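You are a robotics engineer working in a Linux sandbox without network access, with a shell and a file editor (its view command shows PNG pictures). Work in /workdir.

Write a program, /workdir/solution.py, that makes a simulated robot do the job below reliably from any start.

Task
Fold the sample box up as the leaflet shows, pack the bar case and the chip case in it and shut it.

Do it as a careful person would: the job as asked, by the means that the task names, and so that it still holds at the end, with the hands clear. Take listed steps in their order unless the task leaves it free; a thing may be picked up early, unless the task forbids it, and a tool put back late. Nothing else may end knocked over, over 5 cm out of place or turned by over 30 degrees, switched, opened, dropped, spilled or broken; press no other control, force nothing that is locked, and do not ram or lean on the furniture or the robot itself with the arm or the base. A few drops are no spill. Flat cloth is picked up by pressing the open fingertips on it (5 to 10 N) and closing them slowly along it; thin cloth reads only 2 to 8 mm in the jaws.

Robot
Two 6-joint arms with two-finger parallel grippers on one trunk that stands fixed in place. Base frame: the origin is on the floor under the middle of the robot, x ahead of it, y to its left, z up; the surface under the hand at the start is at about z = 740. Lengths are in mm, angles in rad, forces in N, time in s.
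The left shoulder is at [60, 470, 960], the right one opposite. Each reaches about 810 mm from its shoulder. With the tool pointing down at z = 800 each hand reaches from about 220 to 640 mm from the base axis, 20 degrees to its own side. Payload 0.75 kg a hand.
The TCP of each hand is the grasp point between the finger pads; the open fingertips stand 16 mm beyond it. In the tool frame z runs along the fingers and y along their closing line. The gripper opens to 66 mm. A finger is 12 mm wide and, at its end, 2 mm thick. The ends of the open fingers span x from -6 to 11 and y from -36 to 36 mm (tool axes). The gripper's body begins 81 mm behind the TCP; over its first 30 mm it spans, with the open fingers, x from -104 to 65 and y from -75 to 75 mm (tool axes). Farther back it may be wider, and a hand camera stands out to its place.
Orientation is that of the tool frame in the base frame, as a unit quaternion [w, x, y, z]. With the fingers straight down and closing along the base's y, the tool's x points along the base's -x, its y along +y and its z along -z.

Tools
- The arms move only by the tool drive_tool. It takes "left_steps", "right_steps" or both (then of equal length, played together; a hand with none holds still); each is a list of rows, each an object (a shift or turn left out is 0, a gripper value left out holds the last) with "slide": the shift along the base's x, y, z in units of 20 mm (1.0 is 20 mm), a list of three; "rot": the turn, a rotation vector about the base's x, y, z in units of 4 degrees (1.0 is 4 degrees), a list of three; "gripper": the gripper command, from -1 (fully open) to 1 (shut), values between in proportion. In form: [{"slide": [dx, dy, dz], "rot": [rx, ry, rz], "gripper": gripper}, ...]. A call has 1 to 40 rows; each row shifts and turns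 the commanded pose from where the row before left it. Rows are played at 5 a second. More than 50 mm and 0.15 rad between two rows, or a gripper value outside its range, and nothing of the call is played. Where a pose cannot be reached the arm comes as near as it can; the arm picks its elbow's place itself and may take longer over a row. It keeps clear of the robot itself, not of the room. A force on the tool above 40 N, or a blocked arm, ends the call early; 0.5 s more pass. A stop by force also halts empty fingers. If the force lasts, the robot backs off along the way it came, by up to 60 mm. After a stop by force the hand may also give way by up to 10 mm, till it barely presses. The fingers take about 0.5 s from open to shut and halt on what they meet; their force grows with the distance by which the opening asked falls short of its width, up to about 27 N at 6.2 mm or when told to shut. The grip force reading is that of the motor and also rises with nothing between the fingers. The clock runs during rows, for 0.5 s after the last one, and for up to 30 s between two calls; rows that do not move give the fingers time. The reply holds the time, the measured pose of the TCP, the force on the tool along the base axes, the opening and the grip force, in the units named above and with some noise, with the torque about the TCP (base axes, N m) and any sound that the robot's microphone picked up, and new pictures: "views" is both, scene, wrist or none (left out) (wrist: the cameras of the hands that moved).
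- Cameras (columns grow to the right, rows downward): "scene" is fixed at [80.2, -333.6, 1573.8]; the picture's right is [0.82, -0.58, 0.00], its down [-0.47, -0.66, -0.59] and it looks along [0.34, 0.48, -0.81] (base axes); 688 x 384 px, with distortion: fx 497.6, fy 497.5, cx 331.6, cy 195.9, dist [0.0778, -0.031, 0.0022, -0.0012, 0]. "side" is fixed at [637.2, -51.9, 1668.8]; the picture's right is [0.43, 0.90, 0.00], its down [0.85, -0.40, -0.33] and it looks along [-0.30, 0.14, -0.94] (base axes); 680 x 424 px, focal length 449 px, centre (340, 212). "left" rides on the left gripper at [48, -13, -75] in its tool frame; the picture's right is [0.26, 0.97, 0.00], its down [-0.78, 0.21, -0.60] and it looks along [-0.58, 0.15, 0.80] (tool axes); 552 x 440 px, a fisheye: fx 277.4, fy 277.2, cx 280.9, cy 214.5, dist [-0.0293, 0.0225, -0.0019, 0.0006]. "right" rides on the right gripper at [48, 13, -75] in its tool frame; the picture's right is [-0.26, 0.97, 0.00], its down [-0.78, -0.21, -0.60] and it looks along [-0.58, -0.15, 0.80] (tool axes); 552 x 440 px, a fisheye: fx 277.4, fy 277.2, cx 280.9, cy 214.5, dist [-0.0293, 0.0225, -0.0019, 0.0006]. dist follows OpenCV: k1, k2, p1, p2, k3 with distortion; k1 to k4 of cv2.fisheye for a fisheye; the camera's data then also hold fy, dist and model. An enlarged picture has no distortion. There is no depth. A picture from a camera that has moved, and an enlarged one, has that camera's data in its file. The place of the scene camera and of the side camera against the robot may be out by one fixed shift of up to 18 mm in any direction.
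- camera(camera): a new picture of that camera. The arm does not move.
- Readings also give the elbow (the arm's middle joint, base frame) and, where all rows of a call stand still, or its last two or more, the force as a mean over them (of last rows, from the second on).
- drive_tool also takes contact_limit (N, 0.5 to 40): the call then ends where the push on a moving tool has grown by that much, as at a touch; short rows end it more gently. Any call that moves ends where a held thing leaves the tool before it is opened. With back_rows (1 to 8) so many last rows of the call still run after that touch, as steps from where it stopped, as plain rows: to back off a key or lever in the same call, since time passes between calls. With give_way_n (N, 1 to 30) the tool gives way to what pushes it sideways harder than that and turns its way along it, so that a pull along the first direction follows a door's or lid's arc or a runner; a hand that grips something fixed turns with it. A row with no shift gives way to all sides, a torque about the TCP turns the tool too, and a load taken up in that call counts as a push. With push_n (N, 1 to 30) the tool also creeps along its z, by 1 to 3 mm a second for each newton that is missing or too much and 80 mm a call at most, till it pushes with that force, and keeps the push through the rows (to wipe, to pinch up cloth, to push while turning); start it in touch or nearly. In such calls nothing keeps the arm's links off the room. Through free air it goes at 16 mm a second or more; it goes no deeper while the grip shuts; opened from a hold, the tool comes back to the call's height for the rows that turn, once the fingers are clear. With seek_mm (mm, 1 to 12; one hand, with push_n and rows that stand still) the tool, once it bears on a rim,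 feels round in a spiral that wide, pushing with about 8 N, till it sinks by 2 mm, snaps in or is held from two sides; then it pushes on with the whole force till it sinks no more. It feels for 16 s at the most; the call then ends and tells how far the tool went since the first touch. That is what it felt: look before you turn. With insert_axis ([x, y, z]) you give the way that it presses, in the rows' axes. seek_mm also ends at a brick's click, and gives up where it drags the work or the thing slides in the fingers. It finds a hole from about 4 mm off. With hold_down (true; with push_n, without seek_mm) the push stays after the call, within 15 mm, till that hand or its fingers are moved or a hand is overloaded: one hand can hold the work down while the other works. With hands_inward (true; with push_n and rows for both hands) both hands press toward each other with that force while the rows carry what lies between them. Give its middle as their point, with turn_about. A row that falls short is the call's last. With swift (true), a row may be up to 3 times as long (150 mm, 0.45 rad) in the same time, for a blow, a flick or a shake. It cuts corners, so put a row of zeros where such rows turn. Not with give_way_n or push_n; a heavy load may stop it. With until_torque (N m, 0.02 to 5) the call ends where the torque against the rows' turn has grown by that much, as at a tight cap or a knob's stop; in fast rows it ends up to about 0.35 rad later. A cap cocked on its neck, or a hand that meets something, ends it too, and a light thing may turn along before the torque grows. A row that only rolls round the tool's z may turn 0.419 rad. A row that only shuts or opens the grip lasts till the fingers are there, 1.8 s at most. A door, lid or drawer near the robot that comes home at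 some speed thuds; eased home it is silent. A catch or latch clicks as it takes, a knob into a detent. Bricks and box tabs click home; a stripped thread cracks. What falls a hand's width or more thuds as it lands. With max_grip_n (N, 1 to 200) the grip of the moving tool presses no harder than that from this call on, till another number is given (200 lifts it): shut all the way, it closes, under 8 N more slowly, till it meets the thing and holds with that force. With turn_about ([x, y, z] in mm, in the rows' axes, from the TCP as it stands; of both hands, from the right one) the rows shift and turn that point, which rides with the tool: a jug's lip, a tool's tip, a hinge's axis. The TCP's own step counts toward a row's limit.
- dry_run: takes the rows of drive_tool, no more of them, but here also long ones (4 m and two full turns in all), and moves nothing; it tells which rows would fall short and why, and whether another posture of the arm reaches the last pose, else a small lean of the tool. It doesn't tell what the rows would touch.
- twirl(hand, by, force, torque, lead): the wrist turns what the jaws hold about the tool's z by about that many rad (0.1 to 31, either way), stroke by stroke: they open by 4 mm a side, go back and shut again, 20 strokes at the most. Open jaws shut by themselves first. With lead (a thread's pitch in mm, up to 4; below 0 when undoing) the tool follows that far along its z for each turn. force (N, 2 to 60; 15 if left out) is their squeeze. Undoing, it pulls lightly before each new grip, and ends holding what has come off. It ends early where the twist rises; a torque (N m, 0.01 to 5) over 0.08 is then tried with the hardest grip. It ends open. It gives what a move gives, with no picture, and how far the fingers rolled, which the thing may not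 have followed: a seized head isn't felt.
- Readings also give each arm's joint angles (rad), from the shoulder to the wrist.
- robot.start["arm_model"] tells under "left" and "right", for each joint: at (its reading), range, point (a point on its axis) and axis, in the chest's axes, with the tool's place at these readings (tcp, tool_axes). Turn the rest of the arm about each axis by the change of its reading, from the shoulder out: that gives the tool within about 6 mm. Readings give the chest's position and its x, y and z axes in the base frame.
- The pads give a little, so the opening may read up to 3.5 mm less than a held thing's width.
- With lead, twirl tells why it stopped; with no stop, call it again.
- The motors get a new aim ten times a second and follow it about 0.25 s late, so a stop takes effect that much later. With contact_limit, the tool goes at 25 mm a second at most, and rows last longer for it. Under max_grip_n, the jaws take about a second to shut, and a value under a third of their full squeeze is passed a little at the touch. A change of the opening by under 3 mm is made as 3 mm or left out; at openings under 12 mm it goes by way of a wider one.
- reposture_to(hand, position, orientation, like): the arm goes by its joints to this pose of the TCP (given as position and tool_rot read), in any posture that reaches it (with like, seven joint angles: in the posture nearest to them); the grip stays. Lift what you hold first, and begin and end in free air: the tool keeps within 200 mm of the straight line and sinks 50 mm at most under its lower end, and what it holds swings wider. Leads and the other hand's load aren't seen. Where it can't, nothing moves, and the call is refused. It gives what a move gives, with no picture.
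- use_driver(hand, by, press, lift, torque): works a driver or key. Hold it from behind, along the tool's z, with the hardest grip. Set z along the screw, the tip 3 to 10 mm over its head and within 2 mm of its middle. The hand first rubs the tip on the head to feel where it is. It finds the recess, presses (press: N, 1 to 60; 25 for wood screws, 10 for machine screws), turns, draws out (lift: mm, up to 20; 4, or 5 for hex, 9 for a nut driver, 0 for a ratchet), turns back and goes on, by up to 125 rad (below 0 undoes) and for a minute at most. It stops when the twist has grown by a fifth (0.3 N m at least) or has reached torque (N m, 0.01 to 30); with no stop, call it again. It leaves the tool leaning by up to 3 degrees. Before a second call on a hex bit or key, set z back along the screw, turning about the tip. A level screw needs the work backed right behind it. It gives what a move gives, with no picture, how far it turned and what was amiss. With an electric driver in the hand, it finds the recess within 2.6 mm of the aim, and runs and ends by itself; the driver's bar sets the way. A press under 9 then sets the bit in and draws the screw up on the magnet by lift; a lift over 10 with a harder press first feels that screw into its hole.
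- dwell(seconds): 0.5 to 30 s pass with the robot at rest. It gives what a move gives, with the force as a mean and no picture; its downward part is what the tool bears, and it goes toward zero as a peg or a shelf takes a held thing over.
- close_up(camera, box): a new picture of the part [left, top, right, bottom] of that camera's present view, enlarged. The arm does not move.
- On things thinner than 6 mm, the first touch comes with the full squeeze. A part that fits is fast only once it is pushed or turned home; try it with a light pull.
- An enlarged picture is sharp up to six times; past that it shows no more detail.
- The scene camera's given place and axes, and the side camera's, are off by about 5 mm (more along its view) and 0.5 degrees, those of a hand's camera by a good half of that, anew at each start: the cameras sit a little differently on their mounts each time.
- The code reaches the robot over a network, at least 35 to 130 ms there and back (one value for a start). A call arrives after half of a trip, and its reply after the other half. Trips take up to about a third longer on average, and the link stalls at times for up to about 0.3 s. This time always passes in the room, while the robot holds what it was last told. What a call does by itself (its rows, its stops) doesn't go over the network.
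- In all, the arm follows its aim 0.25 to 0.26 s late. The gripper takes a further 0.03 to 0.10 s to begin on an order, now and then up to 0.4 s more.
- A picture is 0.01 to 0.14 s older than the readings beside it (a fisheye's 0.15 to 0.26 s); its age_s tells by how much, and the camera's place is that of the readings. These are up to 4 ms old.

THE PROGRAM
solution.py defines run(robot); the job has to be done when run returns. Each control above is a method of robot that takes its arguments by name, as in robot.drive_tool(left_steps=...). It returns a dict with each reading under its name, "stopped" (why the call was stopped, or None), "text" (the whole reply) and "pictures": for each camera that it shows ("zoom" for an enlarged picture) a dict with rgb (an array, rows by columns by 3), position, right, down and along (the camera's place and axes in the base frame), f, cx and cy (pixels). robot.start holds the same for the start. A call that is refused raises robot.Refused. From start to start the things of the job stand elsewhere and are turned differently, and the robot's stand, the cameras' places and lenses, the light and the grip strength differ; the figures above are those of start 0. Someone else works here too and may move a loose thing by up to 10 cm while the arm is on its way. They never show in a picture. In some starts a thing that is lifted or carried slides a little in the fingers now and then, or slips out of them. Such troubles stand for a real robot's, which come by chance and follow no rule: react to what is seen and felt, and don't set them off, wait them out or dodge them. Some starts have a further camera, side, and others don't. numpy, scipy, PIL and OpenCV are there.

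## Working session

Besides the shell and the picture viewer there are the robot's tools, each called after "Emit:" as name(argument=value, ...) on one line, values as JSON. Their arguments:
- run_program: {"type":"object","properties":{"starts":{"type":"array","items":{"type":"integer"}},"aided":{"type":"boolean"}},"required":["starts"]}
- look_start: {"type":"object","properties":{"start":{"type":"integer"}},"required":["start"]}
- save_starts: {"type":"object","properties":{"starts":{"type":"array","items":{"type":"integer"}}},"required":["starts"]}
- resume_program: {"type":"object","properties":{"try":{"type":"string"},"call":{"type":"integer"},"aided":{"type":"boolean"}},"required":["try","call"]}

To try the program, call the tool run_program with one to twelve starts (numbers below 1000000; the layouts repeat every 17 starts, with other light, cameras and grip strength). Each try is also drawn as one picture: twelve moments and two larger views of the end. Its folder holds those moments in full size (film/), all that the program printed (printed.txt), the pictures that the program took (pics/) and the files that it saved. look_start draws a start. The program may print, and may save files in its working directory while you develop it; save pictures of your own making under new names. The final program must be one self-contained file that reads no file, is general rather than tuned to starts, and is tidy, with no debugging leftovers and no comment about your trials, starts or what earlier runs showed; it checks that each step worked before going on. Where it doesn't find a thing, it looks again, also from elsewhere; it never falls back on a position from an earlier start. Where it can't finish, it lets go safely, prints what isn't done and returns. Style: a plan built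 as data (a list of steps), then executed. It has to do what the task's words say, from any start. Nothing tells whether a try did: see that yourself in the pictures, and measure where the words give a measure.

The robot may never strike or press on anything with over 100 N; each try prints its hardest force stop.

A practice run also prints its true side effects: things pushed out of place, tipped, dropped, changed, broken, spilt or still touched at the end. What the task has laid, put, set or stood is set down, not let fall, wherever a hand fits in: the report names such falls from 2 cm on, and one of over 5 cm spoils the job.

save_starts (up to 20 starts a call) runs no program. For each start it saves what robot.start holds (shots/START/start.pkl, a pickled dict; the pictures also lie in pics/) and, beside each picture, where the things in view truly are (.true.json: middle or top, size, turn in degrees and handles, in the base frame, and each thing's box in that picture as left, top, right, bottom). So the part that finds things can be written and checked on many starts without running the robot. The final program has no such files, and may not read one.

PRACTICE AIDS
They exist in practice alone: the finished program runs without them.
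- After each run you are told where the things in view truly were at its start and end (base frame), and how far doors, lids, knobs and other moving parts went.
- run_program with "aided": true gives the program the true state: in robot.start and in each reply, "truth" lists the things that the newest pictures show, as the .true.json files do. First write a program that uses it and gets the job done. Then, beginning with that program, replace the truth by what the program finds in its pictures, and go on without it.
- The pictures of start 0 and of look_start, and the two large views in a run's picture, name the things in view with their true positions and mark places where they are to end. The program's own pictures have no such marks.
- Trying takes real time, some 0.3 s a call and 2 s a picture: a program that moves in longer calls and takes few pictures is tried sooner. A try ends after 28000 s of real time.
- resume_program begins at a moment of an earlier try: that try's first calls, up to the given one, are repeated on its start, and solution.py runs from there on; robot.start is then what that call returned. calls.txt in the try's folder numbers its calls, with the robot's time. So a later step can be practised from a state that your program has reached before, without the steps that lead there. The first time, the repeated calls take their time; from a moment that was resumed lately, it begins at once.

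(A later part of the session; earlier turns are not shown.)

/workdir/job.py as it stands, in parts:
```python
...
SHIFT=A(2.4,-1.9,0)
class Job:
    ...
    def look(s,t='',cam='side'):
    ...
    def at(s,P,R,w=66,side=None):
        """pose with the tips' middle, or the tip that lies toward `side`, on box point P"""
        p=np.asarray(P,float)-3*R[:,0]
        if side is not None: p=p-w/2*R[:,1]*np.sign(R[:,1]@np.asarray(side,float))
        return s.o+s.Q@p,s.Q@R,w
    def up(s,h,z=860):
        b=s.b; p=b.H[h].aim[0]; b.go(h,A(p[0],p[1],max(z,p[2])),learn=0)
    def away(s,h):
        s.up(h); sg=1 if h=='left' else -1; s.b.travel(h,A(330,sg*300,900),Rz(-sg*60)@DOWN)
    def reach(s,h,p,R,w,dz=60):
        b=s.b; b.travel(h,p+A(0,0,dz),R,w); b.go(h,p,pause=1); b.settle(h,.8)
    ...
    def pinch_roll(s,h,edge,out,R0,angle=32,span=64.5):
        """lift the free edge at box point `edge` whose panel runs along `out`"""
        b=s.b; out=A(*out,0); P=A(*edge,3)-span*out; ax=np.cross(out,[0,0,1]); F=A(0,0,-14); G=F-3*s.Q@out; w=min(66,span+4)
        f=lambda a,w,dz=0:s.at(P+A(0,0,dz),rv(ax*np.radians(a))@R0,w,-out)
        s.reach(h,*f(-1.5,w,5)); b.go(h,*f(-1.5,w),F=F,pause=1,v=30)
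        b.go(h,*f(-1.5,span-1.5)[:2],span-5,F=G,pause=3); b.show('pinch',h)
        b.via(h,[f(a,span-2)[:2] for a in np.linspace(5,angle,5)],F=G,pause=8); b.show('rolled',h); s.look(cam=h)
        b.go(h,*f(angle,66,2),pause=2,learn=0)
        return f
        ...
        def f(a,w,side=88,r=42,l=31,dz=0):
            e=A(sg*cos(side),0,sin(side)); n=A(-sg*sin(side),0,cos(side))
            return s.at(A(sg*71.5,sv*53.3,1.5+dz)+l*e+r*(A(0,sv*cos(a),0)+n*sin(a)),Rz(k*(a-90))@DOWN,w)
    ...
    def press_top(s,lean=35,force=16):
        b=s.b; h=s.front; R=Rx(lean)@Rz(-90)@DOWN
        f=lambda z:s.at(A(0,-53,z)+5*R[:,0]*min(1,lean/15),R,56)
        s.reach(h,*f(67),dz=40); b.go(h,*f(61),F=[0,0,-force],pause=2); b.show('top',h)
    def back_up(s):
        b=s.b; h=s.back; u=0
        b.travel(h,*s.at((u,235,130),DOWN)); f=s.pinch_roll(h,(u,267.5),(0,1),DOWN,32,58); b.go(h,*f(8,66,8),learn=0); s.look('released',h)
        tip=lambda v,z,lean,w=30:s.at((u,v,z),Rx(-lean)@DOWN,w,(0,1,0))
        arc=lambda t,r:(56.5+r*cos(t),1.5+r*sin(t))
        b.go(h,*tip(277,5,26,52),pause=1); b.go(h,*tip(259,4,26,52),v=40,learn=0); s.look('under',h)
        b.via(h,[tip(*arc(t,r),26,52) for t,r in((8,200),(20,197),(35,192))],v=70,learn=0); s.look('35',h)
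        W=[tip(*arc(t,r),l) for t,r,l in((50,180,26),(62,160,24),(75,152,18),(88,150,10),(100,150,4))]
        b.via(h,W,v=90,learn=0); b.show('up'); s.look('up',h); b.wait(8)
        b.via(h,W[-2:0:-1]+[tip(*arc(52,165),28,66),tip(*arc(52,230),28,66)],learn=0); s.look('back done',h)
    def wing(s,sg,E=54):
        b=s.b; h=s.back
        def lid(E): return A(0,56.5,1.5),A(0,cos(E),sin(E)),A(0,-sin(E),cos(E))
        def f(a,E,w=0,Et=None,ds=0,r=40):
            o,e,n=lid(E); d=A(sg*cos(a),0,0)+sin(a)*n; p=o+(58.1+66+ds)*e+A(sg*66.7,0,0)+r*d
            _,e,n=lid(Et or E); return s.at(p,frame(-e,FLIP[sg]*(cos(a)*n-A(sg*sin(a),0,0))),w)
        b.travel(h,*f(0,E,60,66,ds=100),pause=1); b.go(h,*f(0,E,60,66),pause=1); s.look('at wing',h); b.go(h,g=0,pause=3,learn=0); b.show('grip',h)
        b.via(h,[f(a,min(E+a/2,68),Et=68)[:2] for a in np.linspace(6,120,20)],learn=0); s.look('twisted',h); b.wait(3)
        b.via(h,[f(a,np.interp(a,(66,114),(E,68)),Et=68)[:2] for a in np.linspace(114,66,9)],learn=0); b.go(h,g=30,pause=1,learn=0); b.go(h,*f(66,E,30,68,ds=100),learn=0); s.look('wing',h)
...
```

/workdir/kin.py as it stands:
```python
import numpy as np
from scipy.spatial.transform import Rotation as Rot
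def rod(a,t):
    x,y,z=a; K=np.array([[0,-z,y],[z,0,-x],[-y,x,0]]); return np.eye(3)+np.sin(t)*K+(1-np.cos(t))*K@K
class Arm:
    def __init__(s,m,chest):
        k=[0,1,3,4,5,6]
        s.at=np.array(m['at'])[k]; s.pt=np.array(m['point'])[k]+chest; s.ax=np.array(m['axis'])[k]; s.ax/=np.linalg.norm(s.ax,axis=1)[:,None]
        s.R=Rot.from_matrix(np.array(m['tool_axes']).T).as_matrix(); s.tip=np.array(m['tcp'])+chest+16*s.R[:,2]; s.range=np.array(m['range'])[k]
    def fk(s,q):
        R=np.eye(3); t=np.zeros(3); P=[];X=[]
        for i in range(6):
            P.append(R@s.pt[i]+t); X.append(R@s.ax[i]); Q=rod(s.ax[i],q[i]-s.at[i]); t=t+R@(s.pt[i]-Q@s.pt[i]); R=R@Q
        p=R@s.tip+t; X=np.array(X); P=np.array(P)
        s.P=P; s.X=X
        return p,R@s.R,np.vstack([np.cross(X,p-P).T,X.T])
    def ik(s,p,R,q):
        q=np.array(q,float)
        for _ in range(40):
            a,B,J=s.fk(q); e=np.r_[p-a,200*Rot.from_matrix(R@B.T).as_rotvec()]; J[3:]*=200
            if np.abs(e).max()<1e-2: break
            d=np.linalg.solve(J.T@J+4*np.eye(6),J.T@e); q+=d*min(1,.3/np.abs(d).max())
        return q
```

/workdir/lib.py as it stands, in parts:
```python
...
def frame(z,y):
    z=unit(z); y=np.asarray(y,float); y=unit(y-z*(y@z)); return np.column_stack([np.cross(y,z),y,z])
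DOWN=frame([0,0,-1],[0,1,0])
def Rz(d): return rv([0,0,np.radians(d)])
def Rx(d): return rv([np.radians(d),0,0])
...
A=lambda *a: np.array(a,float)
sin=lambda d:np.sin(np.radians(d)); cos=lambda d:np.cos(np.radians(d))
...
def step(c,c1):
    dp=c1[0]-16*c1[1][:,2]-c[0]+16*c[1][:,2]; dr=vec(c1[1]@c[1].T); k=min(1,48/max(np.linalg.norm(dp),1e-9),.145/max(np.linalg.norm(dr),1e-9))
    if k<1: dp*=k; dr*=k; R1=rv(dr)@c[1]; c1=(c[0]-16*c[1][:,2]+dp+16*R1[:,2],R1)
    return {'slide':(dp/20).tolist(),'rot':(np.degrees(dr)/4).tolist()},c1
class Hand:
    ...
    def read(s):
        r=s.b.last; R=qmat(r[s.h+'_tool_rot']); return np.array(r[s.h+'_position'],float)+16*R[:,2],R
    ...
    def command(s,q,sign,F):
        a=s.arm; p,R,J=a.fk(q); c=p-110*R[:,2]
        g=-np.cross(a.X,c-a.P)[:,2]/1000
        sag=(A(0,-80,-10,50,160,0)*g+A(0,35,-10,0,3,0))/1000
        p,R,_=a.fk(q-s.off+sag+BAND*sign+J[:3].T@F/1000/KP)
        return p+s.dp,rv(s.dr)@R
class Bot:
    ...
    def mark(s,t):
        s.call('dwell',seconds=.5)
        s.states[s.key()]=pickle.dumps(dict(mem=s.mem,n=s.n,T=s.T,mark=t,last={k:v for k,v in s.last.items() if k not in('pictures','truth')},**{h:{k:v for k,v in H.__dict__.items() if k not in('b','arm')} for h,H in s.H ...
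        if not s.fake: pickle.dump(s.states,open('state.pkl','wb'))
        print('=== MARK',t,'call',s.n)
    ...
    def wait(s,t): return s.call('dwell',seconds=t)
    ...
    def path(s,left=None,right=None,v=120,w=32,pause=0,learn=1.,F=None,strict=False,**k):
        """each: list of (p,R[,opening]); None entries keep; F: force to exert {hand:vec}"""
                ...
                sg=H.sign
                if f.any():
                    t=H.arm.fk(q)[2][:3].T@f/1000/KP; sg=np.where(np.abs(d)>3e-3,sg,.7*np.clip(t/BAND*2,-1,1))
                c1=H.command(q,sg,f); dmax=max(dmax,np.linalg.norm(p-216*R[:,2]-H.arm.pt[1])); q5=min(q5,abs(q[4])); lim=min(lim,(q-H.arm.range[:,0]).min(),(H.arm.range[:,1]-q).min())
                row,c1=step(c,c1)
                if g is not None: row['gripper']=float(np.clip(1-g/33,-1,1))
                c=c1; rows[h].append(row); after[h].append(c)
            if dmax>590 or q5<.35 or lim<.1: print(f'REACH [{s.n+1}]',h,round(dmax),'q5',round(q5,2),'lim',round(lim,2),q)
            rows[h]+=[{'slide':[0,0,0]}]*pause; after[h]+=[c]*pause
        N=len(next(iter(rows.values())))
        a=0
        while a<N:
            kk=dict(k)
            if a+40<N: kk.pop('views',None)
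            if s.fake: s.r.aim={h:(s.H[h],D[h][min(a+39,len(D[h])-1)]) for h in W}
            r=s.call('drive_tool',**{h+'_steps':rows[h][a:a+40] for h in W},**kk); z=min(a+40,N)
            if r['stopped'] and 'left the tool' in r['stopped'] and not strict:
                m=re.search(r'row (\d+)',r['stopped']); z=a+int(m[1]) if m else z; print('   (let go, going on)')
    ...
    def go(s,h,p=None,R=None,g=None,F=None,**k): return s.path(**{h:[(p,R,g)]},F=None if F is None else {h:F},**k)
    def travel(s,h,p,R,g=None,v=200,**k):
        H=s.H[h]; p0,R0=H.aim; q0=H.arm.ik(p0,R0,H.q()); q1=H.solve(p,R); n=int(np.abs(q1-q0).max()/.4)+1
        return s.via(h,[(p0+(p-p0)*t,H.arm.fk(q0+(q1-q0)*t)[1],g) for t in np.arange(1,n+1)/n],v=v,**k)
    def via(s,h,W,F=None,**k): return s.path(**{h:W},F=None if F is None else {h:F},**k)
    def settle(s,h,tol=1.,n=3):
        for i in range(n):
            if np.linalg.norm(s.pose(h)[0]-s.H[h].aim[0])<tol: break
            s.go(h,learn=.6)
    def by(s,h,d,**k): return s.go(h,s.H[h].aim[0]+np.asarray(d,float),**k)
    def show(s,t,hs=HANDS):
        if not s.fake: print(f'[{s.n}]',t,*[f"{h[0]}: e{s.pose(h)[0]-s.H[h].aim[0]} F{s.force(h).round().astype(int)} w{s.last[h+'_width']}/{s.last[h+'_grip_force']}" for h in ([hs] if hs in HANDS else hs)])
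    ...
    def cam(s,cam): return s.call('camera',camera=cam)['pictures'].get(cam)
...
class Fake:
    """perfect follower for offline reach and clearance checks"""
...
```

```bash
cd /workdir && python3 - <<'E'
s=open('job.py').read()
old=s[s.index("    def back_up"):s.index("    def wing(")]
new='''    def on_flap(s,bw,lid,flap,w=0,r=18,off=0,play=0):
        d=lambda t:A(0,cos(t),sin(t)); T=bw+lid+flap
        return s.at(A(0,56.5,1.5)+58.1*d(bw)+102.8*d(bw+lid)+r*d(T)+off*d(T+90),Rx(T+play-90)@DOWN,w)
    def back_up(s):
        b=s.b; h=s.back; u=0
        b.travel(h,*s.at((u,235,130),DOWN)); f=s.pinch_roll(h,(u,267.5),(0,1),DOWN,32,58); b.go(h,*f(8,66,8),learn=0); s.look('released',h)
        tip=lambda v,z,lean,w=40:s.at((u,v,z),Rx(-lean)@DOWN,w,(0,1,0))
        b.go(h,*tip(277,5,46),pause=1); b.via(h,[tip(258,4,46),s.on_flap(0,14,30,40)],v=40,learn=0); s.look('under',h)
        b.go(h,g=0,pause=3,learn=0); b.show('grip',h); s.look('grip',h)
        def run(K,n=4):
            K=np.array(K,float); return [s.on_flap(*(a+(c-a)*t))[:2] for a,c in zip(K,K[1:]) for t in np.arange(1,n+1)/n]
        K=[(0,14,30),(0,45,25),(40,40,10),(70,15,5),(94,2,0)]
        for k in range(4): b.via(h,run(K[k:k+2]),v=70,learn=0); s.look(K[k+1],h); b.show('')
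        b.wait(8); b.via(h,run([K[-1],(55,10,5)]),v=70,learn=0); b.go(h,g=40,pause=2,learn=0); b.go(h,*s.on_flap(55,10,5,40,80),learn=0); s.look('back done',h)
'''
s=s.replace(old,new)
open('job.py','w').write(s)
E
cat > solution.py <<'E'
import sys; sys.path.insert(0,'/workdir')
from job import *
def run(robot):
    j=Job(robot); b=j.b
    j.back_up(); b.mark('backup')
if __name__=='__main__':
    run(Fake('seated'))
E
python3 solution.py
```

```text
resumed from /workdir/runs/035_start13/state.pkl 200
=== MARK backup call 220
```

Emit:
resume_program(try="runs/035_start13", call=200, aided=true)

```text
start 13: the program ran to its end; ended at 403 s after 11 calls; force stops 1, the hardest at 43 N; side effects: sample box is still touched; sample box lid is still touched; picture: runs/039_start13/film.png
truly, at the start (base frame, mm): sample box middle [324.0, 120.0, 741.0], turned -2.0 degrees; bar case middle [367.0, -175.0, 748.0], turned -153.0 degrees; sample box inside top [324.0, 122.0, 743.0], turned -2.0 degrees; chip case middle [540.0, -120.0, 748.0], turned -175.0 degrees; sample box inner wall middle [320.0, -30.0, 741.0], turned to -0.0 degrees (shut 90.0, open 0.0); sample box wall top middle [321.0, 2.0, 741.0], turned to -0.0 degrees (shut 90.0, open 0.0); sample box front wall middle [322.0, 35.0, 741.0], turned to -0.0 degrees (shut 90.0, open 0.0); sample box left side middle [224.0, 123.0, 741.0], turned to -0.0 degrees (shut 90.0, open 0.0); sample box left front ear middle [221.0, 41.0, 741.0], turned to -0.0 degrees (shut 90.0, open 0.0); sample box right front ear middle [422.0, 35.0, 741.0], turned to -0.0 degrees (shut 90.0, open 0.0); sample box left back ear middle [226.0, 206.0, 741.0], turned to 0.0 degrees (shut 90.0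, open 0.0); sample box back wall middle [327.0, 206.0, 741.0], turned to -0.0 degrees (shut 90.0, open 0.0); sample box right side middle [425.0, 117.0, 741.0], turned to -0.0 degrees (shut 90.0, open 0.0); sample box right back ear middle [427.0, 200.0, 741.0], turned to 0.0 degrees (shut 90.0, open 0.0); sample box left lid wing middle [243.0, 292.0, 741.0], turned to 0.0 degrees (shut 90.0, open 0.0); sample box lid middle [330.0, 286.0, 741.0], turned to -0.0 degrees (shut 90.0, open 0.0)
truly, at the end (base frame, mm): sample box middle [365.0, 28.0, 741.0], turned -5.0 degrees; bar case middle [319.0, -342.0, 748.0], turned -90.0 degrees; sample box inside top [365.0, 30.0, 743.0], turned -5.0 degrees; chip case middle [540.0, -120.0, 748.0], turned -175.0 degrees; sample box lid flap middle [388.0, 268.0, 747.0], turned to 13.3 degrees (shut 90.0, open 0.0); sample box inner wall middle [360.0, -22.0, 772.0], turned to 98.8 degrees (shut 90.0, open 0.0); sample box front wall middle [360.0, -29.0, 771.0], turned to 89.6 degrees (shut 90.0, open 0.0); sample box wall top middle [360.0, -25.0, 800.0], turned to 80.4 degrees (shut 90.0, open 0.0); sample box lid middle [381.0, 193.0, 741.0], turned to -0.0 degrees (shut 90.0, open 0.0); sample box right side middle [435.0, 21.0, 771.0], turned to 91.3 degrees (shut 90.0, open 0.0); sample box left side middle [294.0, 35.0, 771.0], turned to 89.9 degrees (shut 90.0, open 0.0); sample box left back ear middle [328.0, 89.0, 771.0], turned to 82.7 degrees (shut 90.0, open 0.0); sample box right back ear middle [413.0, 84.0, 770.0], turned to 75.3 degrees (shut 90.0, open 0.0); sample box back wall middle [373.0, 113.0, 741.0], turned to 0.0 degrees (shut 90.0, open 0.0); sample box left lid wing middle [294.0, 204.0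, 742.0], turned to 0.2 degrees (shut 90.0, open 0.0); sample box right lid wing middle [468.0, 188.0, 742.0], turned to 0.2 degrees (shut 90.0, open 0.0)
truly, parts that move: sample box inner wall turns from 90 (shut) to 0 (open) degrees: -0 at the start, -0 to 98.8 on the way, 98.8 at the end; sample box wall top turns from 90 (shut) to 0 (open) degrees: -0 at the start, -0 to 80.4 on the way, 80.4 at the end; sample box front wall turns from 90 (shut) to 0 (open) degrees: -0 at the start, -0 to 89.6 on the way, 89.6 at the end; sample box left side turns from 90 (shut) to 0 (open) degrees: -0 at the start, -0 to 89.9 on the way, 89.9 at the end; sample box left front ear turns from 90 (shut) to 0 (open) degrees: -0 at the start, -0 to -0 on the way, -0 at the end; sample box right front ear turns from 90 (shut) to 0 (open) degrees: -0 at the start, -0 to -0 on the way, -0 at the end; sample box left back ear turns from 90 (shut) to 0 (open) degrees: 0 at the start, 0 to 82.7 on the way, 82.7 at the end; sample box back wall turns from 90 (shut) to 0 (open) degrees: -0 at the start, -0 to 0.1 on the way, 0 at the end
resumed from /workdir/runs/035_start13/state.pkl 200
[208] pinch l: e[-1.5  1.2 -0.4] F[-10  10  19] w55.9/9.8
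STOP stopped in row 15 (left hand): the force on the tool passed its limit at 43 N (the readings are from after the
     stop [365.0, 28.0, 741.0] -5.0 0 fw=90 iw=99 lbe=83 ls=90 lf=13 rbe=75 rs=91 wt=80
```

```bash
cd /workdir && python3 - <<'E'
s=open('lib.py').read()
s=s.replace("""            rows[h]+=[{'slide':[0,0,0]}]*pause; after[h]+=[c]*pause
""","""            for i in range(pause):
                row,c=step(c,H.command(q,0,f) if i==2 and f.any() else c); rows[h].append(row); after[h].append(c)
""")
open('lib.py','w').write(s)
s=open('job.py').read()
s=s.replace("np.linspace(5,angle,5)],F=G,pause=8)","np.linspace(5,angle,5)],F=G*.75,pause=8)")
open('job.py','w').write(s)
E
python3 solution.py
```

```text
resumed from /workdir/runs/035_start13/state.pkl 200
=== MARK backup call 220
```

Emit:
resume_program(try="runs/035_start13", call=200, aided=true)

```text
start 13: the program ran to its end; ended at 437 s after 32 calls; force stops 0; side effects: sample box is still touched; picture: runs/040_start13/film.png
truly, at the start (base frame, mm): sample box middle [324.0, 120.0, 741.0], turned -2.0 degrees; bar case middle [367.0, -175.0, 748.0], turned -153.0 degrees; sample box inside top [324.0, 122.0, 743.0], turned -2.0 degrees; chip case middle [540.0, -120.0, 748.0], turned -175.0 degrees; sample box inner wall middle [320.0, -30.0, 741.0], turned to -0.0 degrees (shut 90.0, open 0.0); sample box wall top middle [321.0, 2.0, 741.0], turned to -0.0 degrees (shut 90.0, open 0.0); sample box front wall middle [322.0, 35.0, 741.0], turned to -0.0 degrees (shut 90.0, open 0.0); sample box left side middle [224.0, 123.0, 741.0], turned to -0.0 degrees (shut 90.0, open 0.0); sample box left front ear middle [221.0, 41.0, 741.0], turned to -0.0 degrees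 (shut 90.0, open 0.0); sample box right front ear middle [422.0, 35.0, 741.0], turned to -0.0 degrees (shut 90.0, open 0.0); sample box left back ear middle [226.0, 206.0, 741.0], turned to 0.0 degrees (shut 90.0, open 0.0); sample box back wall middle [327.0, 206.0, 741.0], turned to -0.0 degrees (shut 90.0, open 0.0); sample box right side middle [425.0, 117.0, 741.0], turned to -0.0 degrees (shut 90.0, open 0.0); sample box right back ear middle [427.0, 200.0, 741.0], turned to 0.0 degrees (shut 90.0, open 0.0); sample box left lid wing middle [243.0, 292.0, 741.0], turned to 0.0 degrees (shut 90.0, open 0.0); sample box lid middle [330.0, 286.0, 741.0], turned to -0.0 degrees (shut 90.0, open 0.0)
truly, at the end (base frame, mm): sample box middle [364.0, 27.0, 741.0], turned -5.0 degrees; bar case middle [319.0, -342.0, 748.0], turned -90.0 degrees; sample box inside top [365.0, 29.0, 743.0], turned -5.0 degrees; chip case middle [540.0, -120.0, 748.0], turned -175.0 degrees; sample box inner wall middle [360.0, -23.0, 772.0], turned to 102.6 degrees (shut 90.0, open 0.0); sample box front wall middle [359.0, -30.0, 771.0], turned to 89.7 degrees (shut 90.0, open 0.0); sample box wall top middle [360.0, -26.0, 800.0], turned to 76.5 degrees (shut 90.0, open 0.0); sample box left front ear middle [317.0, -22.0, 771.0], turned to 89.6 degrees (shut 90.0, open 0.0); sample box right side middle [436.0, 21.0, 771.0], turned to 88.5 degrees (shut 90.0, open 0.0); sample box right back ear middle [412.0, 79.0, 771.0], turned to 84.7 degrees (shut 90.0, open 0.0); sample box left side middle [293.0, 33.0, 771.0], turned to 89.1 degrees (shut 90.0, open 0.0); sample box left back ear middle [327.0, 86.0, 771.0], turned to 85.4 degrees (shut 90.0, open 0.0); sample box back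 wall middle [372.0, 105.0, 760.0], turned to 40.8 degrees (shut 90.0, open 0.0); sample box lid flap middle [378.0, 181.0, 894.0], turned to 2.0 degrees (shut 90.0, open 0.0); sample box lid middle [375.0, 149.0, 826.0], turned to 23.7 degrees (shut 90.0, open 0.0); sample box right lid wing middle [462.0, 143.0, 828.0], turned to 0.2 degrees (shut 90.0, open 0.0)
truly, parts that move: sample box inner wall turns from 90 (shut) to 0 (open) degrees: -0 at the start, -0 to 102.6 on the way, 102.6 at the end; sample box wall top turns from 90 (shut) to 0 (open) degrees: -0 at the start, -0 to 80.4 on the way, 76.5 at the end; sample box front wall turns from 90 (shut) to 0 (open) degrees: -0 at the start, -0 to 89.7 on the way, 89.7 at the end; sample box left side turns from 90 (shut) to 0 (open) degrees: -0 at the start, -0 to 89.9 on the way, 89.1 at the end; sample box left front ear turns from 90 (shut) to 0 (open) degrees: -0 at the start, -0 to 89.6 on the way, 89.6 at the end; sample box right front ear turns from 90 (shut) to 0 (open) degrees: -0 at the start, -0 to -0 on the way, -0 at the end; sample box left back ear turns from 90 (shut) to 0 (open) degrees: 0 at the start, 0 to 88.9 on the way, 85.4 at the end; sample box back wall turns from 90 (shut) to 0 (open) degrees: -0 at the start, -0 to 80.2 on the way, 40.8 at the end
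resumed from /workdir/runs/035_start13/state.pkl 200
[208] pinch l: e[-2.1  1.4 -0.2] F[-1  4 14] w55.7/9.6
[209] rolled l: e[-1.5  0.1 -0.4] F[-8  7 13] w53.2/2.1
      [365.0, 28.0, 741.0] -5.0 0 fw=90 iw=99 lbe=83 ls=90 lf=38 rbe=75 rs=91 wt=80
     released [365.0, 28.0, 741.0] -6.0 0 fw=90 iw=99 lbe=83 ls=90 lf=15 rbe=75 rs=91 wt=80
     under [365.0, 28.0, 741.0] -6.0 0 bw=3 fw=90 iw=99 lbe=83 lfe=90 ls=90 lid=4 lf=21 rbe=75 rs=91 wt=80
[217] grip l: e[ 0.1 -0.2 -1.1] F[-8  2  4] w2.0/32.4
     grip [365.0, 28.0, 741.0] -5.0 0 bw=5 fw=90 iw=99 lbe=83 lfe=90 ls=90 lid=6 lf=32 rbe=75 rs=91 wt=80
     (0, 45, 25) [365.0, 28.0, 741.0] -5.0 0 bw=7 fw=90 iw=99 lbe=83 lfe=90 ls=90 lid=36 lf=27 rbe=76 rs=90 wt=80
[220]  l: e[1.7 1.6 2.8] F[-1  4 -4] w1.8/33.2 r: e[-0.6 -1.3  1.7] F[ 1  1 19] w55.9/0.2
     (40, 40, 10) [365.0, 28.0, 745.0] -5.0 3 bw=21 fw=90 iw=99 lbe=83 lfe=90 ls=90 lid=59 lf=8 rbe=78 rs=88 wt=80
[222]  l: e[ 0.8  2.8 -7.4] F[ -7   9 -11] w1.8/33.3 r: e[-0.8 -1.   4.8] F[-2 -4 27] w55.9/0.1
     (70, 15, 5) [365.0, 29.0, 748.0] -5.0 7 bw=26 fw=90 iw=102 lbe=83 lfe=90 ls=89 lid=64 lf=-6 rbe=80 rs=88 wt=77
[224]  l: e[  2.1   4.6 -10.6] F[-10  14 -12] w2.0/33.4 r: e[-0.5 -0.5  8.2] F[-2 -5 29] w55.9/0.1
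     (94, 2, 0) [365.0, 27.0, 741.0] -5.0 0 bw=79 fw=90 iw=103 lbe=89 ls=89 lid=24 lf=-6 rbe=89 rs=88 wt=76
[226]  l: e[ 0.7  1.7 -3. ] F[-10  13  -8] w1.8/33.6 r: e[-1.1 -2.1  1.8] F[ 1  1 20] w55.9/0.3
     back done [364.0, 27.0, 741.0] -5.0 0 bw=41 fw=90 iw=103 lbe=85 lfe=90 ls=89 lid=24 lf=2 rbe=85 rs=88 wt=76
=== MARK backup call 232
```

```bash
cd /workdir && tail -28 runs/032_start13/printed.txt | cut -c1-140; cat runs/034_start13/printed.txt | cut -c1-140
```

```text
     ear done [365.0, 30.0, 742.0] -3.0 0 lbe=83 lfe=-16 ls=89 rbe=-2 rs=85
     ear done [366.0, 29.0, 742.0] -3.0 0 lbe=83 lfe=-16 ls=89 rbe=84 rs=86
=== MARK backears call 97
[104] hold l: e[0.6 0.3 2.6] F[ 5 -2 19] w55.7/0.2
      [365.0, 28.0, 742.0] -4.0 0 lbe=83 lfe=-16 ls=89 rbe=83 rs=86
     ear done [366.0, 28.0, 741.0] -3.0 0 lbe=83 ls=89 rbe=83 rfe=83 rs=86
     ear done [366.0, 28.0, 741.0] -3.0 0 lbe=83 lfe=83 ls=90 rbe=83 rfe=83 rs=86
=== MARK ears call 124
[133] rolled r: e[-0.2 -1.1 -0.4] F[-16 -20  26] w58.7/0.1
      [366.0, 28.0, 742.0] -3.0 0 iw=25 lbe=83 lfe=83 rbe=83 rfe=83 wt=6
     released [366.0, 28.0, 742.0] -3.0 0 iw=8 lbe=83 lfe=83 rbe=83 rfe=83
[145] grip side l: e[-2.3  0.1  0.4] F[ 12 -12  14] w2.0/33.0
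=== MARK gripside call 146
     under [366.0, 30.0, 741.0] -3.0 0 iw=9 lbe=83 lfe=83 ls=90 rbe=83 rfe=83 rs=92
     lifted [365.0, 31.0, 741.0] -3.0 0 fw=16 iw=21 lbe=83 lfe=83 ls=90 rbe=83 rfe=84 rs=91 wt=11
[152] up l: e[-3.   2.1  0.5] F[ 6 -6 15] w1.8/33.1 r: e[ 4.4 -4.4  1.7] F[ -7 -10   1] w51.9/0.9
     up [365.0, 31.0, 741.0] -3.0 0 fw=88 iw=10 lbe=83 lfe=89 ls=86 rbe=83 rfe=90 rs=90
     front done [364.0, 32.0, 741.0] -3.0 0 fw=49 iw=10 lbe=83 lfe=84 ls=86 rbe=83 rfe=88 rs=91
=== MARK frontup call 157
     130 [364.0, 32.0, 742.0] -3.0 0 fw=90 iw=22 lbe=83 lfe=91 ls=84 rbe=83 rfe=90 rs=91 wt=12
     180 [364.0, 32.0, 741.0] -3.0 0 fw=90 iw=24 lbe=83 lfe=94 ls=86 rbe=83 rfe=90 rs=91 wt=59
     220 [364.0, 33.0, 741.0] -3.0 0 fw=90 iw=24 lbe=83 lfe=93 ls=90 rbe=83 rfe=90 rs=91 wt=95
     270 [365.0, 35.0, 741.0] -4.0 0 fw=90 iw=62 lbe=83 lfe=90 ls=90 rbe=83 rfe=90 rs=91 wt=98
[167]  l: e[-2.8  4.1  0.3] F[ 4 -1 16] w2.0/33.1 r: e[ 3.2  7.6 16. ] F[-5 -7 11] w18.0/32.8
[168] squeezed l: e[-2.9  4.   0.3] F[ 4 -1 15] w2.0/32.7 r: e[ 3.2  7.3 16. ] F[ 0  2 13] w17.6/33.2
     squeezed [365.0, 35.0, 741.0] -4.0 0 fw=90 iw=62 lbe=83 lfe=90 ls=90 rbe=83 rfe=90 rs=91 wt=98
     inner done [364.0, 33.0, 741.0] -3.0 0 fw=51 iw=34 lbe=83 lfe=87 ls=90 rbe=83 rfe=88 rs=91 wt=55
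=== MARK front call 173
resumed from /workdir/runs/032_start13/state.pkl 157
     175 [364.0, 32.0, 741.0] -3.0 0 fw=90 iw=24 lbe=83 lfe=94 ls=86 rbe=83 rfe=90 rs=91 wt=58
[161]  r: e[ 2.4 -0.8  3.2] F[-6 -9  2] w62.5/0.1
CLEAR [162] hands 3 slab 107 table 97
   (let go, going on)
     250 [364.0, 33.0, 744.0] -3.0 2 fw=90 iw=53 lbe=83 lfe=90 ls=90 rbe=83 rfe=90 rs=91 wt=98
[164]  r: e[ 3.9  2.8 14.6] F[ -8 -13  -1] w28.6/3.6
=== MARK t250 call 165
CLEAR [166] hands 9 slab 106 table 91
     lean 8 [366.0, 35.0, 741.0] -5.0 0 fw=89 iw=77 lbe=83 lfe=90 ls=90 rbe=83 rfe=90 rs=89 wt=88
[167]  r: e[ 3.9  0.3 10.2] F[3 2 4] w18.3/12.2
     lean 16 [366.0, 35.0, 741.0] -5.0 0 fw=89 iw=102 lbe=83 lfe=90 ls=90 rbe=83 rfe=90 rs=89 wt=71
[169]  r: e[ 3.6 -0.2 10.3] F[3 3 4] w14.7/21.9
     lean 22 [366.0, 35.0, 742.0] -5.0 0 fw=89 iw=99 lbe=83 lfe=90 ls=90 rbe=83 rfe=90 rs=89 wt=68
[171]  r: e[ 4.7  3.7 10.2] F[7 8 2] w18.7/32.6
     shut [366.0, 35.0, 742.0] -5.0 0 fw=89 iw=99 lbe=83 lfe=90 ls=90 rbe=83 rfe=90 rs=89 wt=68
[173]  r: e[ 4.7  3.8 10. ] F[ 1 -1 14] w18.9/33.1
CLEAR [174] hands 0 slab 103 table 77
     back [367.0, 35.0, 741.0] -5.0 0 fw=90 iw=104 lbe=83 lfe=90 ls=90 rbe=83 rfe=90 rs=89 wt=76
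[175]  r: e[ 4.4 -0.7  9.4] F[-11 -21   7] w8.8/26.3
CLEAR [176] hands 0 slab 107 table 94
CLEAR [177] hands 2 slab 111 table 115
     inner done [367.0, 34.0, 742.0] -5.0 0 fw=90 iw=101 lbe=83 lfe=90 ls=90 rbe=83 rfe=90 rs=89 wt=78
=== MARK front call 179
```

```bash
cd /workdir && python3 - <<'E'
s=open('job.py').read()
old=s[s.index("    def wing("):]
new='''    def lid(s):
        """hinge, direction and inner normal of the resting lid"""
        b=s.b; bw,lid=b.mem['lid']=(b.mem.get('lid',(50,22)) if b.fake or 'lid' not in b.T else (b.T['back wall']['now'],b.T['lid']['now'])); d=lambda t:A(0,cos(t),sin(t))
        return A(0,56.5,1.5)+58.1*d(bw),d(bw+lid),d(bw+lid+90)
    def wing(s,sg,top=125):
        b=s.b; h=s.back; s.look(); o,e,n=s.lid()
        def f(a,w=0,ds=0,r=40):
            d=A(sg*cos(a),0,0)+sin(a)*n
            return s.at(o+(66+ds)*e+A(sg*66.7,0,0)+r*d,frame(-e,-(cos(a)*n-A(sg*sin(a),0,0))),w)
        b.travel(h,*f(0,60,100),pause=1); b.go(h,*f(0,60),pause=1); s.look('at wing',h); b.go(h,g=0,pause=3,learn=0); b.show('grip',h)
        b.via(h,[f(a)[:2] for a in np.linspace(6,top,20)],learn=0); s.look('twisted',h); b.show('',h); b.wait(3)
        b.via(h,[f(a)[:2] for a in np.linspace(top-6,66,9)],learn=0); b.go(h,g=30,pause=1,learn=0); b.go(h,*f(66,30,100),learn=0); s.look('wing',h)
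    def squeeze(s,sg):
        b=s.b; h=s.back; s.look(); o,e,n=s.lid(); U=A(sg,0,0)
        def f(a,B,dn=0,ds=0):
            pa=A(66.7+40*cos(a)+3*sin(a),40*sin(a)-3*cos(a)); m=(pa+B)/2; y=pa-B
            return s.at(o+(70+ds)*e+m[0]*U+(m[1]+dn)*n,frame(-e,-(y[0]*U+y[1]*n)),min(66,np.linalg.norm(y)))
        B=lambda a:A(np.interp(a,(45,90,120,160),(60,52,43,31)),np.interp(a,(45,90,120,145),(-18,-12,-5,-1.5)))
        b.travel(h,*f(45,B(45),dn=-45,ds=90)); b.via(h,[f(45,B(45),dn=-45),f(45,B(45))],learn=0); s.look('nested',h)
        W=[f(a,B(a)) for a in range(52,165,7)]
        b.via(h,W[:8],learn=0); s.look('100',h); b.via(h,W[8:],learn=0,pause=2); s.look('squeezed',h); b.show('',h); b.wait(8)
        b.via(h,W[-2:2:-1]+[f(66,B(66),dn=-30),f(66,B(66),dn=-30,ds=90)],learn=0); s.look('wing done',h)
'''
s=s.replace(old,new)
open('job.py','w').write(s)
E
cat > solution.py <<'E'
import sys; sys.path.insert(0,'/workdir')
from job import *
def run(robot):
    j=Job(robot); b=j.b
    if b.fake: b.mem['lid']=(41,24)
    j.wing(1); b.mark('w1'); j.squeeze(1); b.mark('s1'); j.wing(-1); b.mark('w2'); j.squeeze(-1); b.mark('wings')
if __name__=='__main__':
    run(Fake('backup'))
E
python3 solution.py
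```

```text
resumed from /workdir/runs/040_start13/state.pkl 232
=== MARK w1 call 241
=== MARK s1 call 248
=== MARK w2 call 257
=== MARK wings call 264
```

Emit:
resume_program(try="runs/040_start13", call=232, aided=true)

```text
start 13: the program ran to its end; ended at 535 s after 50 calls; force stops 0; side effects: sample box is still touched; picture: runs/041_start13/film.png
truly, at the start (base frame, mm): sample box middle [324.0, 120.0, 741.0], turned -2.0 degrees; bar case middle [367.0, -175.0, 748.0], turned -153.0 degrees; sample box inside top [324.0, 122.0, 743.0], turned -2.0 degrees; chip case middle [540.0, -120.0, 748.0], turned -175.0 degrees; sample box inner wall middle [320.0, -30.0, 741.0], turned to -0.0 degrees (shut 90.0, open 0.0); sample box wall top middle [321.0, 2.0, 741.0], turned to -0.0 degrees (shut 90.0, open 0.0); sample box front wall middle [322.0, 35.0, 741.0], turned to -0.0 degrees (shut 90.0, open 0.0); sample box left side middle [224.0, 123.0, 741.0], turned to -0.0 degrees (shut 90.0, open 0.0); sample box left front ear middle [221.0, 41.0, 741.0], turned to -0.0 degrees (shut 90.0, open 0.0); sample box right front ear middle [422.0, 35.0, 741.0], turned to -0.0 degrees (shut 90.0, open 0.0); sample box left back ear middle [226.0, 206.0, 741.0], turned to 0.0 degrees (shut 90.0, open 0.0); sample box back wall middle [327.0, 206.0, 741.0], turned to -0.0 degrees (shut 90.0, open 0.0); sample box right side middle [425.0, 117.0, 741.0], turned to -0.0 degrees (shut 90.0, open 0.0); sample box right back ear middle [427.0, 200.0, 741.0], turned to 0.0 degrees (shut 90.0, open 0.0); sample box left lid wing middle [243.0, 292.0, 741.0], turned to 0.0 degrees (shut 90.0, open 0.0); sample box lid middle [330.0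, 286.0, 741.0], turned to -0.0 degrees (shut 90.0, open 0.0)
truly, at the end (base frame, mm): sample box middle [363.0, 29.0, 741.0], turned -5.0 degrees; bar case middle [319.0, -342.0, 748.0], turned -90.0 degrees; sample box inside top [363.0, 30.0, 743.0], turned -5.0 degrees; chip case middle [540.0, -120.0, 748.0], turned -175.0 degrees; sample box inner wall middle [358.0, -21.0, 772.0], turned to 102.4 degrees (shut 90.0, open 0.0); sample box front wall middle [358.0, -28.0, 771.0], turned to 89.7 degrees (shut 90.0, open 0.0); sample box wall top middle [358.0, -25.0, 800.0], turned to 76.7 degrees (shut 90.0, open 0.0); sample box right side middle [435.0, 22.0, 771.0], turned to 88.5 degrees (shut 90.0, open 0.0); sample box right back ear middle [411.0, 81.0, 771.0], turned to 83.9 degrees (shut 90.0, open 0.0); sample box left side middle [291.0, 35.0, 771.0], turned to 89.0 degrees (shut 90.0, open 0.0); sample box left back ear middle [326.0, 88.0, 771.0], turned to 84.5 degrees (shut 90.0, open 0.0); sample box back wall middle [370.0, 109.0, 758.0], turned to 35.8 degrees (shut 90.0, open 0.0); sample box lid flap middle [378.0, 192.0, 888.0], turned to 0.7 degrees (shut 90.0, open 0.0); sample box left lid wing middle [309.0, 146.0, 833.0], turned to 98.0 degrees (shut 90.0, open 0.0); sample box lid middle [375.0, 156.0, 821.0], turned to 26.0 degrees (shut 90.0, open 0.0); sample box right lid wing middle [437.0, 134.0, 833.0], turned to 98.0 degrees (shut 90.0, open 0.0)
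truly, parts that move: sample box inner wall turns from 90 (shut) to 0 (open) degrees: -0 at the start, -0 to 102.6 on the way, 102.4 at the end; sample box wall top turns from 90 (shut) to 0 (open) degrees: -0 at the start, -0 to 80.4 on the way, 76.7 at the end; sample box front wall turns from 90 (shut) to 0 (open) degrees: -0 at the start, -0 to 89.7 on the way, 89.7 at the end; sample box left side turns from 90 (shut) to 0 (open) degrees: -0 at the start, -0 to 89.9 on the way, 89 at the end; sample box left front ear turns from 90 (shut) to 0 (open) degrees: -0 at the start, -0 to 89.6 on the way, 89.6 at the end; sample box right front ear turns from 90 (shut) to 0 (open) degrees: -0 at the start, -0 to 89.9 on the way, 89.8 at the end; sample box left back ear turns from 90 (shut) to 0 (open) degrees: 0 at the start, 0 to 88.9 on the way, 84.5 at the end; sample box back wall turns from 90 (shut) to 0 (open) degrees: -0 at the start, -0 to 80.2 on the way, 35.8 at the end
runs/040_start13/state.pkl 232
      [364.0, 27.0, 741.0] -5.0 0 bw=41 fw=90 iw=103 lbe=85 ls=89 lid=24 lf=2 rbe=85 rs=88 wt=76
     at wing [365.0, 27.0, 741.0] -5.0 0 bw=41 fw=90 iw=103 lbe=85 ls=89 lid=24 lf=2 rbe=85 rfe=90 rs=88 wt=76
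[237] grip l: e[-0.5 -0.5 -1.6] F[-13   6   1] w1.8/33.5
     twisted [365.0, 27.0, 741.0] -5.0 0 bw=38 fw=90 iw=103 lbe=85 ls=89 lid=28 lf=-9 rbe=84 rfe=90 rlw=124 rs=88 wt=76
[239]  l: e[ 2.5 -2.1 -2.4] F[10 -7 -5] w1.8/32.7
     wing [365.0, 27.0, 741.0] -6.0 0 bw=39 fw=90 iw=103 lbe=85 ls=89 lid=27 lf=-2 rbe=84 rfe=90 rlw=65 rs=88 wt=76
=== MARK w1 call 245
      [365.0, 27.0, 741.0] -6.0 0 bw=39 fw=90 iw=103 lbe=85 ls=89 lid=27 lf=-2 rbe=84 rfe=90 rlw=65 rs=88 wt=76
     nested [365.0, 27.0, 741.0] -6.0 0 bw=39 fw=90 iw=102 lbe=85 ls=89 lid=27 lf=-2 rbe=84 rfe=90 rlw=65 rs=88 wt=77
     100 [365.0, 27.0, 741.0] -5.0 0 bw=40 fw=90 iw=102 lbe=85 ls=89 lid=26 lf=-2 rbe=85 rfe=90 rlw=108 rs=88 wt=77
     squeezed [365.0, 27.0, 741.0] -5.0 0 bw=38 fw=90 iw=102 lbe=85 lfe=90 ls=89 lid=28 lf=-2 rbe=84 rlw=166 rs=88 wt=77
[253]  l: e[2.2 1.9 0.2] F[11 -5 -1] w14.5/1.4
     wing done [364.0, 27.0, 741.0] -5.0 0 bw=33 fw=90 iw=102 lbe=84 ls=89 lid=30 lf=2 rbe=84 rfe=90 rlw=98 rs=88 wt=77
=== MARK s1 call 257
      [364.0, 27.0, 741.0] -5.0 0 bw=33 fw=90 iw=102 lbe=84 ls=89 lid=30 lf=2 rbe=84 rfe=90 rlw=98 rs=88 wt=77
     at wing [364.0, 27.0, 741.0] -5.0 0 bw=33 fw=90 iw=102 lbe=84 ls=89 lid=30 lf=2 rbe=84 rlw=98 rs=88 wt=77
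[262] grip l: e[-0.2 -1.2 -0.3] F[ 10 -12 -11] w2.0/32.9
     twisted [363.0, 29.0, 741.0] -5.0 0 bw=38 fw=90 iw=102 lbe=85 lfe=90 llw=124 ls=89 lid=22 lf=-6 rbe=84 rs=88 wt=77
[264]  l: e[-2.8  1.4 -0.4] F[-6  6  0] w2.2/32.7
     wing [363.0, 29.0, 741.0] -5.0 0 bw=40 fw=90 iw=102 lbe=85 lfe=90 llw=65 ls=89 lid=22 lf=-2 rbe=85 rs=88 wt=77
=== MARK w2 call 270
      [363.0, 29.0, 741.0] -5.0 0 bw=40 fw=90 iw=102 lbe=85 lfe=90 llw=65 ls=89 lid=22 lf=-2 rbe=85 rs=88 wt=77
     nested [363.0, 29.0, 741.0] -5.0 0 bw=40 fw=90 iw=102 lbe=85 llw=65 ls=89 lid=24 lf=-2 rbe=85 rlw=98 rs=88 wt=77
     100 [363.0, 29.0, 741.0] -5.0 0 bw=39 fw=90 iw=102 lbe=85 llw=105 ls=89 lid=26 lf=-2 rbe=84 rlw=98 rs=88 wt=77
     squeezed [363.0, 29.0, 741.0] -5.0 0 bw=37 fw=90 iw=102 lbe=85 lfe=90 llw=164 ls=89 lid=28 lf=-2 rbe=84 rs=88 wt=77
[278]  l: e[-4.4  0.3 -1.9] F[ 1 -1  4] w15.6/1.5
     wing done [363.0, 29.0, 741.0] -5.0 0 bw=36 fw=90 iw=102 lbe=84 llw=98 ls=89 lid=26 rbe=84 rlw=98 rs=88 wt=77
=== MARK wings call 282
```

```bash
cd /workdir; ls runs/041_start13/film | tail -4; python3 -c "
from PIL import Image
im=Image.open('runs/041_start13/film.png'); print(im.size); w,h=im.size; im.crop((0,int(h*.6),w,h)).save('a.png')"
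```

```text
08_505s.png
09_534s.png
10_534s.png
11_535s.png
(1280, 1000)
```

View /workdir/a.png

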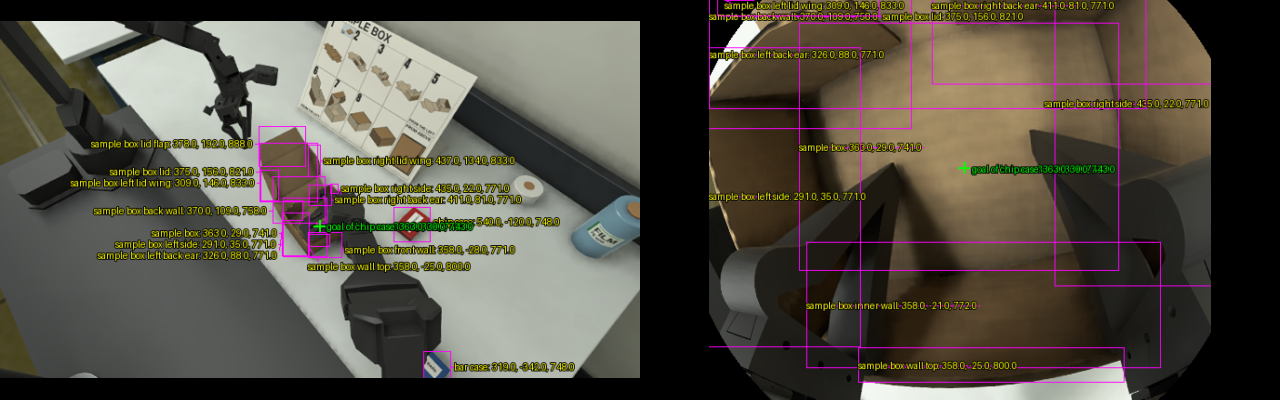

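```bash
cd /workdir && cat >> job.py <<'E'
    def flap(s):
        b=s.b; h=s.back; s.look(); s.lid(); bw,lid=b.mem['lid']; K0=(bw,lid,0); K1=(min(bw,42),10,96)
        b.travel(h,*s.on_flap(*K0,60,80),pause=1); b.go(h,*s.on_flap(*K0,60),pause=1); b.go(h,g=0,pause=3,learn=0); b.show('grip',h)
        b.via(h,s.chain([K0,K1],14),learn=0); s.look('flap bent',h); b.show(''); b.wait(7)
        K2=(bw,lid-4,55); b.via(h,s.chain([K1,K2],6),learn=0); b.go(h,g=40,pause=2,learn=0); b.go(h,*s.on_flap(*K2,40,70),learn=0); s.up(h,960); s.look('flap done',h)
    def chain(s,K,n=4):
        K=np.array(K,float); return [s.on_flap(*(a+(c-a)*t))[:2] for a,c in zip(K,K[1:]) for t in np.arange(1,n+1)/n]
    def pack(s,name,z):
        b=s.b; h=s.front; s.look()
        t=b.T[name] if not b.fake else {'bar case':dict(centre=[319,-342],yaw=-90),'chip case':dict(centre=[540,-120],yaw=-175)}[name]
        c=A(*t['centre'][:2],745)+SHIFT; yaw=(t['yaw']+60)%180-60
        R=Rz(yaw)@DOWN; s.reach(h,c-3*R[:,0]+A(0,0,22),R,66); b.go(h,c-3*R[:,0],learn=0); b.go(h,g=0,pause=4,learn=0); b.show('grip',h)
        b.by(h,(0,0,95),v=80,learn=0); f=lambda dz:s.at((0,4,z+5+dz),DOWN)[:2]
        b.travel(h,*f(75),v=120,pause=1); b.settle(h); s.look('over',h); b.go(h,*f(0),v=50,learn=0,pause=1); b.show('down',h); s.look('down',h)
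        b.go(h,g=b.last[h+'_width']+9,pause=2,learn=0); b.go(h,*f(100),learn=0); s.look('packed',h)
        if not b.fake: print(b.T.get(name))
    def shut(s):
        b=s.b; L,H=s.back,s.front; s.look(); s.lid(); bw,lid=b.mem['lid']; d=lambda t:A(0,cos(t),sin(t))
        H1=lambda bw:A(0,56.5,1.5)+58.1*d(bw)
        push=lambda bw,E,lean,off=0,w=60:s.at(H1(bw)+45*d(E)+(1.5+off)*d(E-90),Rx(-lean)@DOWN,w,(0,-1,1))
        RH=Rx(55)@Rz(-90)@DOWN
        poke=lambda E,a,r,off=0:s.at(H1(90)+102.8*d(E)+r*d(E+a)+(1.5+off+5*abs(sin(E+a-235)))*d(E+a-90),RH,40)
        s.press_top(55); E=bw+lid
        b.travel(L,*s.at((0,260,170),Rx(-55)@DOWN,60)); b.go(L,*push(bw,E,55,30),pause=1); s.look('behind',L)
        b.via(L,[push(t,t+lid,55) for t in np.linspace(bw,90,6)],v=60,learn=0); s.look('bw up',H); b.show('')
        b.via(L,[push(90,t,l) for t,l in((120,54),(128,53),(135,52),(142,51))],v=30,learn=0); s.look('142',H); b.show(''); b.cam(L); b.mark('e142')
        b.via(H,[s.at((0,-60,68),RH,56),s.at((0,-92,90),RH,40),s.at((0,-88,125),RH,40),poke(142,55,33,8)],learn=0); s.look('at flap',H)
        b.via(H,[poke(142,a,32) for a in np.linspace(55,110,7)],v=50,learn=0); s.look('poked',H); b.show('')
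        b.path(**{L:[push(90,E,l) for E,l in((149,47),(157,43))],H:[poke(149,109,29),poke(157,105,26)]},v=25,learn=0); s.look('157',H); b.show('')
        b.go(H,*poke(157,105,10,40),learn=0); s.look('let go',H)
        b.via(L,[push(90,E,l) for E,l in((166,38),(175,33),(183,28))],v=30,learn=0); s.look('180',H); b.show('')
        R=Rx(30)@Rz(-90)@DOWN; b.go(H,*s.at((0,-42,85),R,56),pause=1); b.go(H,*s.at((0,-42,64),R,56),F=[0,0,-12],pause=3); s.look('pressed',H); b.show('')
        b.wait(8); b.by(L,(0,40,40),learn=0); b.by(H,(0,0,40),learn=0); s.look('free',H); b.wait(10); s.look('later')
E
cat > solution.py <<'E'
import sys; sys.path.insert(0,'/workdir')
from job import *
def run(robot):
    j=Job(robot); b=j.b
    j.up('right',850); j.press_top(55); j.flap(); b.mark('flap')
    j.up('right',850); j.away('left'); j.pack('bar case',3); j.pack('chip case',19); b.mark('packed'); j.shut(); b.mark('shut')
if __name__=='__main__':
    run(Fake('wings'))
E
python3 solution.py
```

```text
resumed from /workdir/runs/041_start13/state.pkl 282
=== MARK flap call 296
REACH [305] right 593 q5 0.84 lim 0.18 [1.  1.  0.6 0.  1.5 1.1]
REACH [306] right 592 q5 1.33 lim 0.1 [1.  1.1 0.7 0.  1.3 1.1]
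REACH [307] right 588 q5 1.33 lim 0.1 [1.  1.1 0.7 0.  1.3 1.1]
REACH [308] right 597 q5 1.37 lim 0.13 [1.  1.  0.5 0.  1.6 1.1]
REACH [309] right 603 q5 1.49 lim 0.08 [0.6 1.1 0.4 0.  1.6 0.5]
REACH [310] right 601 q5 1.45 lim 0.04 [0.6 1.2 0.5 0.  1.4 0.5]
REACH [311] right 597 q5 1.41 lim 0.01 [0.6 1.2 0.5 0.  1.4 0.5]
REACH [312] right 597 q5 1.41 lim 0.01 [0.6 1.2 0.5 0.  1.4 0.5]
REACH [313] right 605 q5 1.43 lim 0.04 [0.6 1.2 0.3 0.  1.7 0.5]
REACH [314] right 600 q5 1.49 lim 0.14 [1.  1.  0.6 0.  1.5 1.1]
REACH [315] right 594 q5 1.36 lim 0.12 [1.  1.1 0.7 0.  1.4 1.1]
REACH [317] right 600 q5 1.4 lim 0.15 [1.  1.  0.5 0.  1.6 1.1]
=== MARK packed call 318
REACH [319] right 595 q5 0.58 lim 0.24 [0.8 0.5 1.9 1.7 0.6 0.9]Traceback (most recent call last):
  File "/workdir/solution.py", line 8, in <module>
    run(Fake('wings'))
    ~~~^^^^^^^^^^^^^^^
  File "/workdir/solution.py", line 6, in run
    j.up('right',850); j.away('left'); j.pack('bar case',3); j.pack('chip case',19); b.mark('packed'); j.shut(); b.mark('shut')
                                                                                                       ~~~~~~^^
  File "/workdir/job.py", line 168, in shut
    b.via(L,[push(90,t,l) for t,l in((120,54),(128,53),(135,52),(142,51))],v=30,learn=0); s.look('142',H); b.show(''); b.cam(L); b.mark('e142')
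                                                                                                                       ~~~~~^^^
  File "/workdir/lib.py", line 164, in cam
    def cam(s,cam): return s.call('camera',camera=cam)['pictures'].get(cam)
                           ~~~~~~~~~~~~~~~~~~~~~~~~~~~^^^^^^^^^^^^
KeyError: 'pictures'
```

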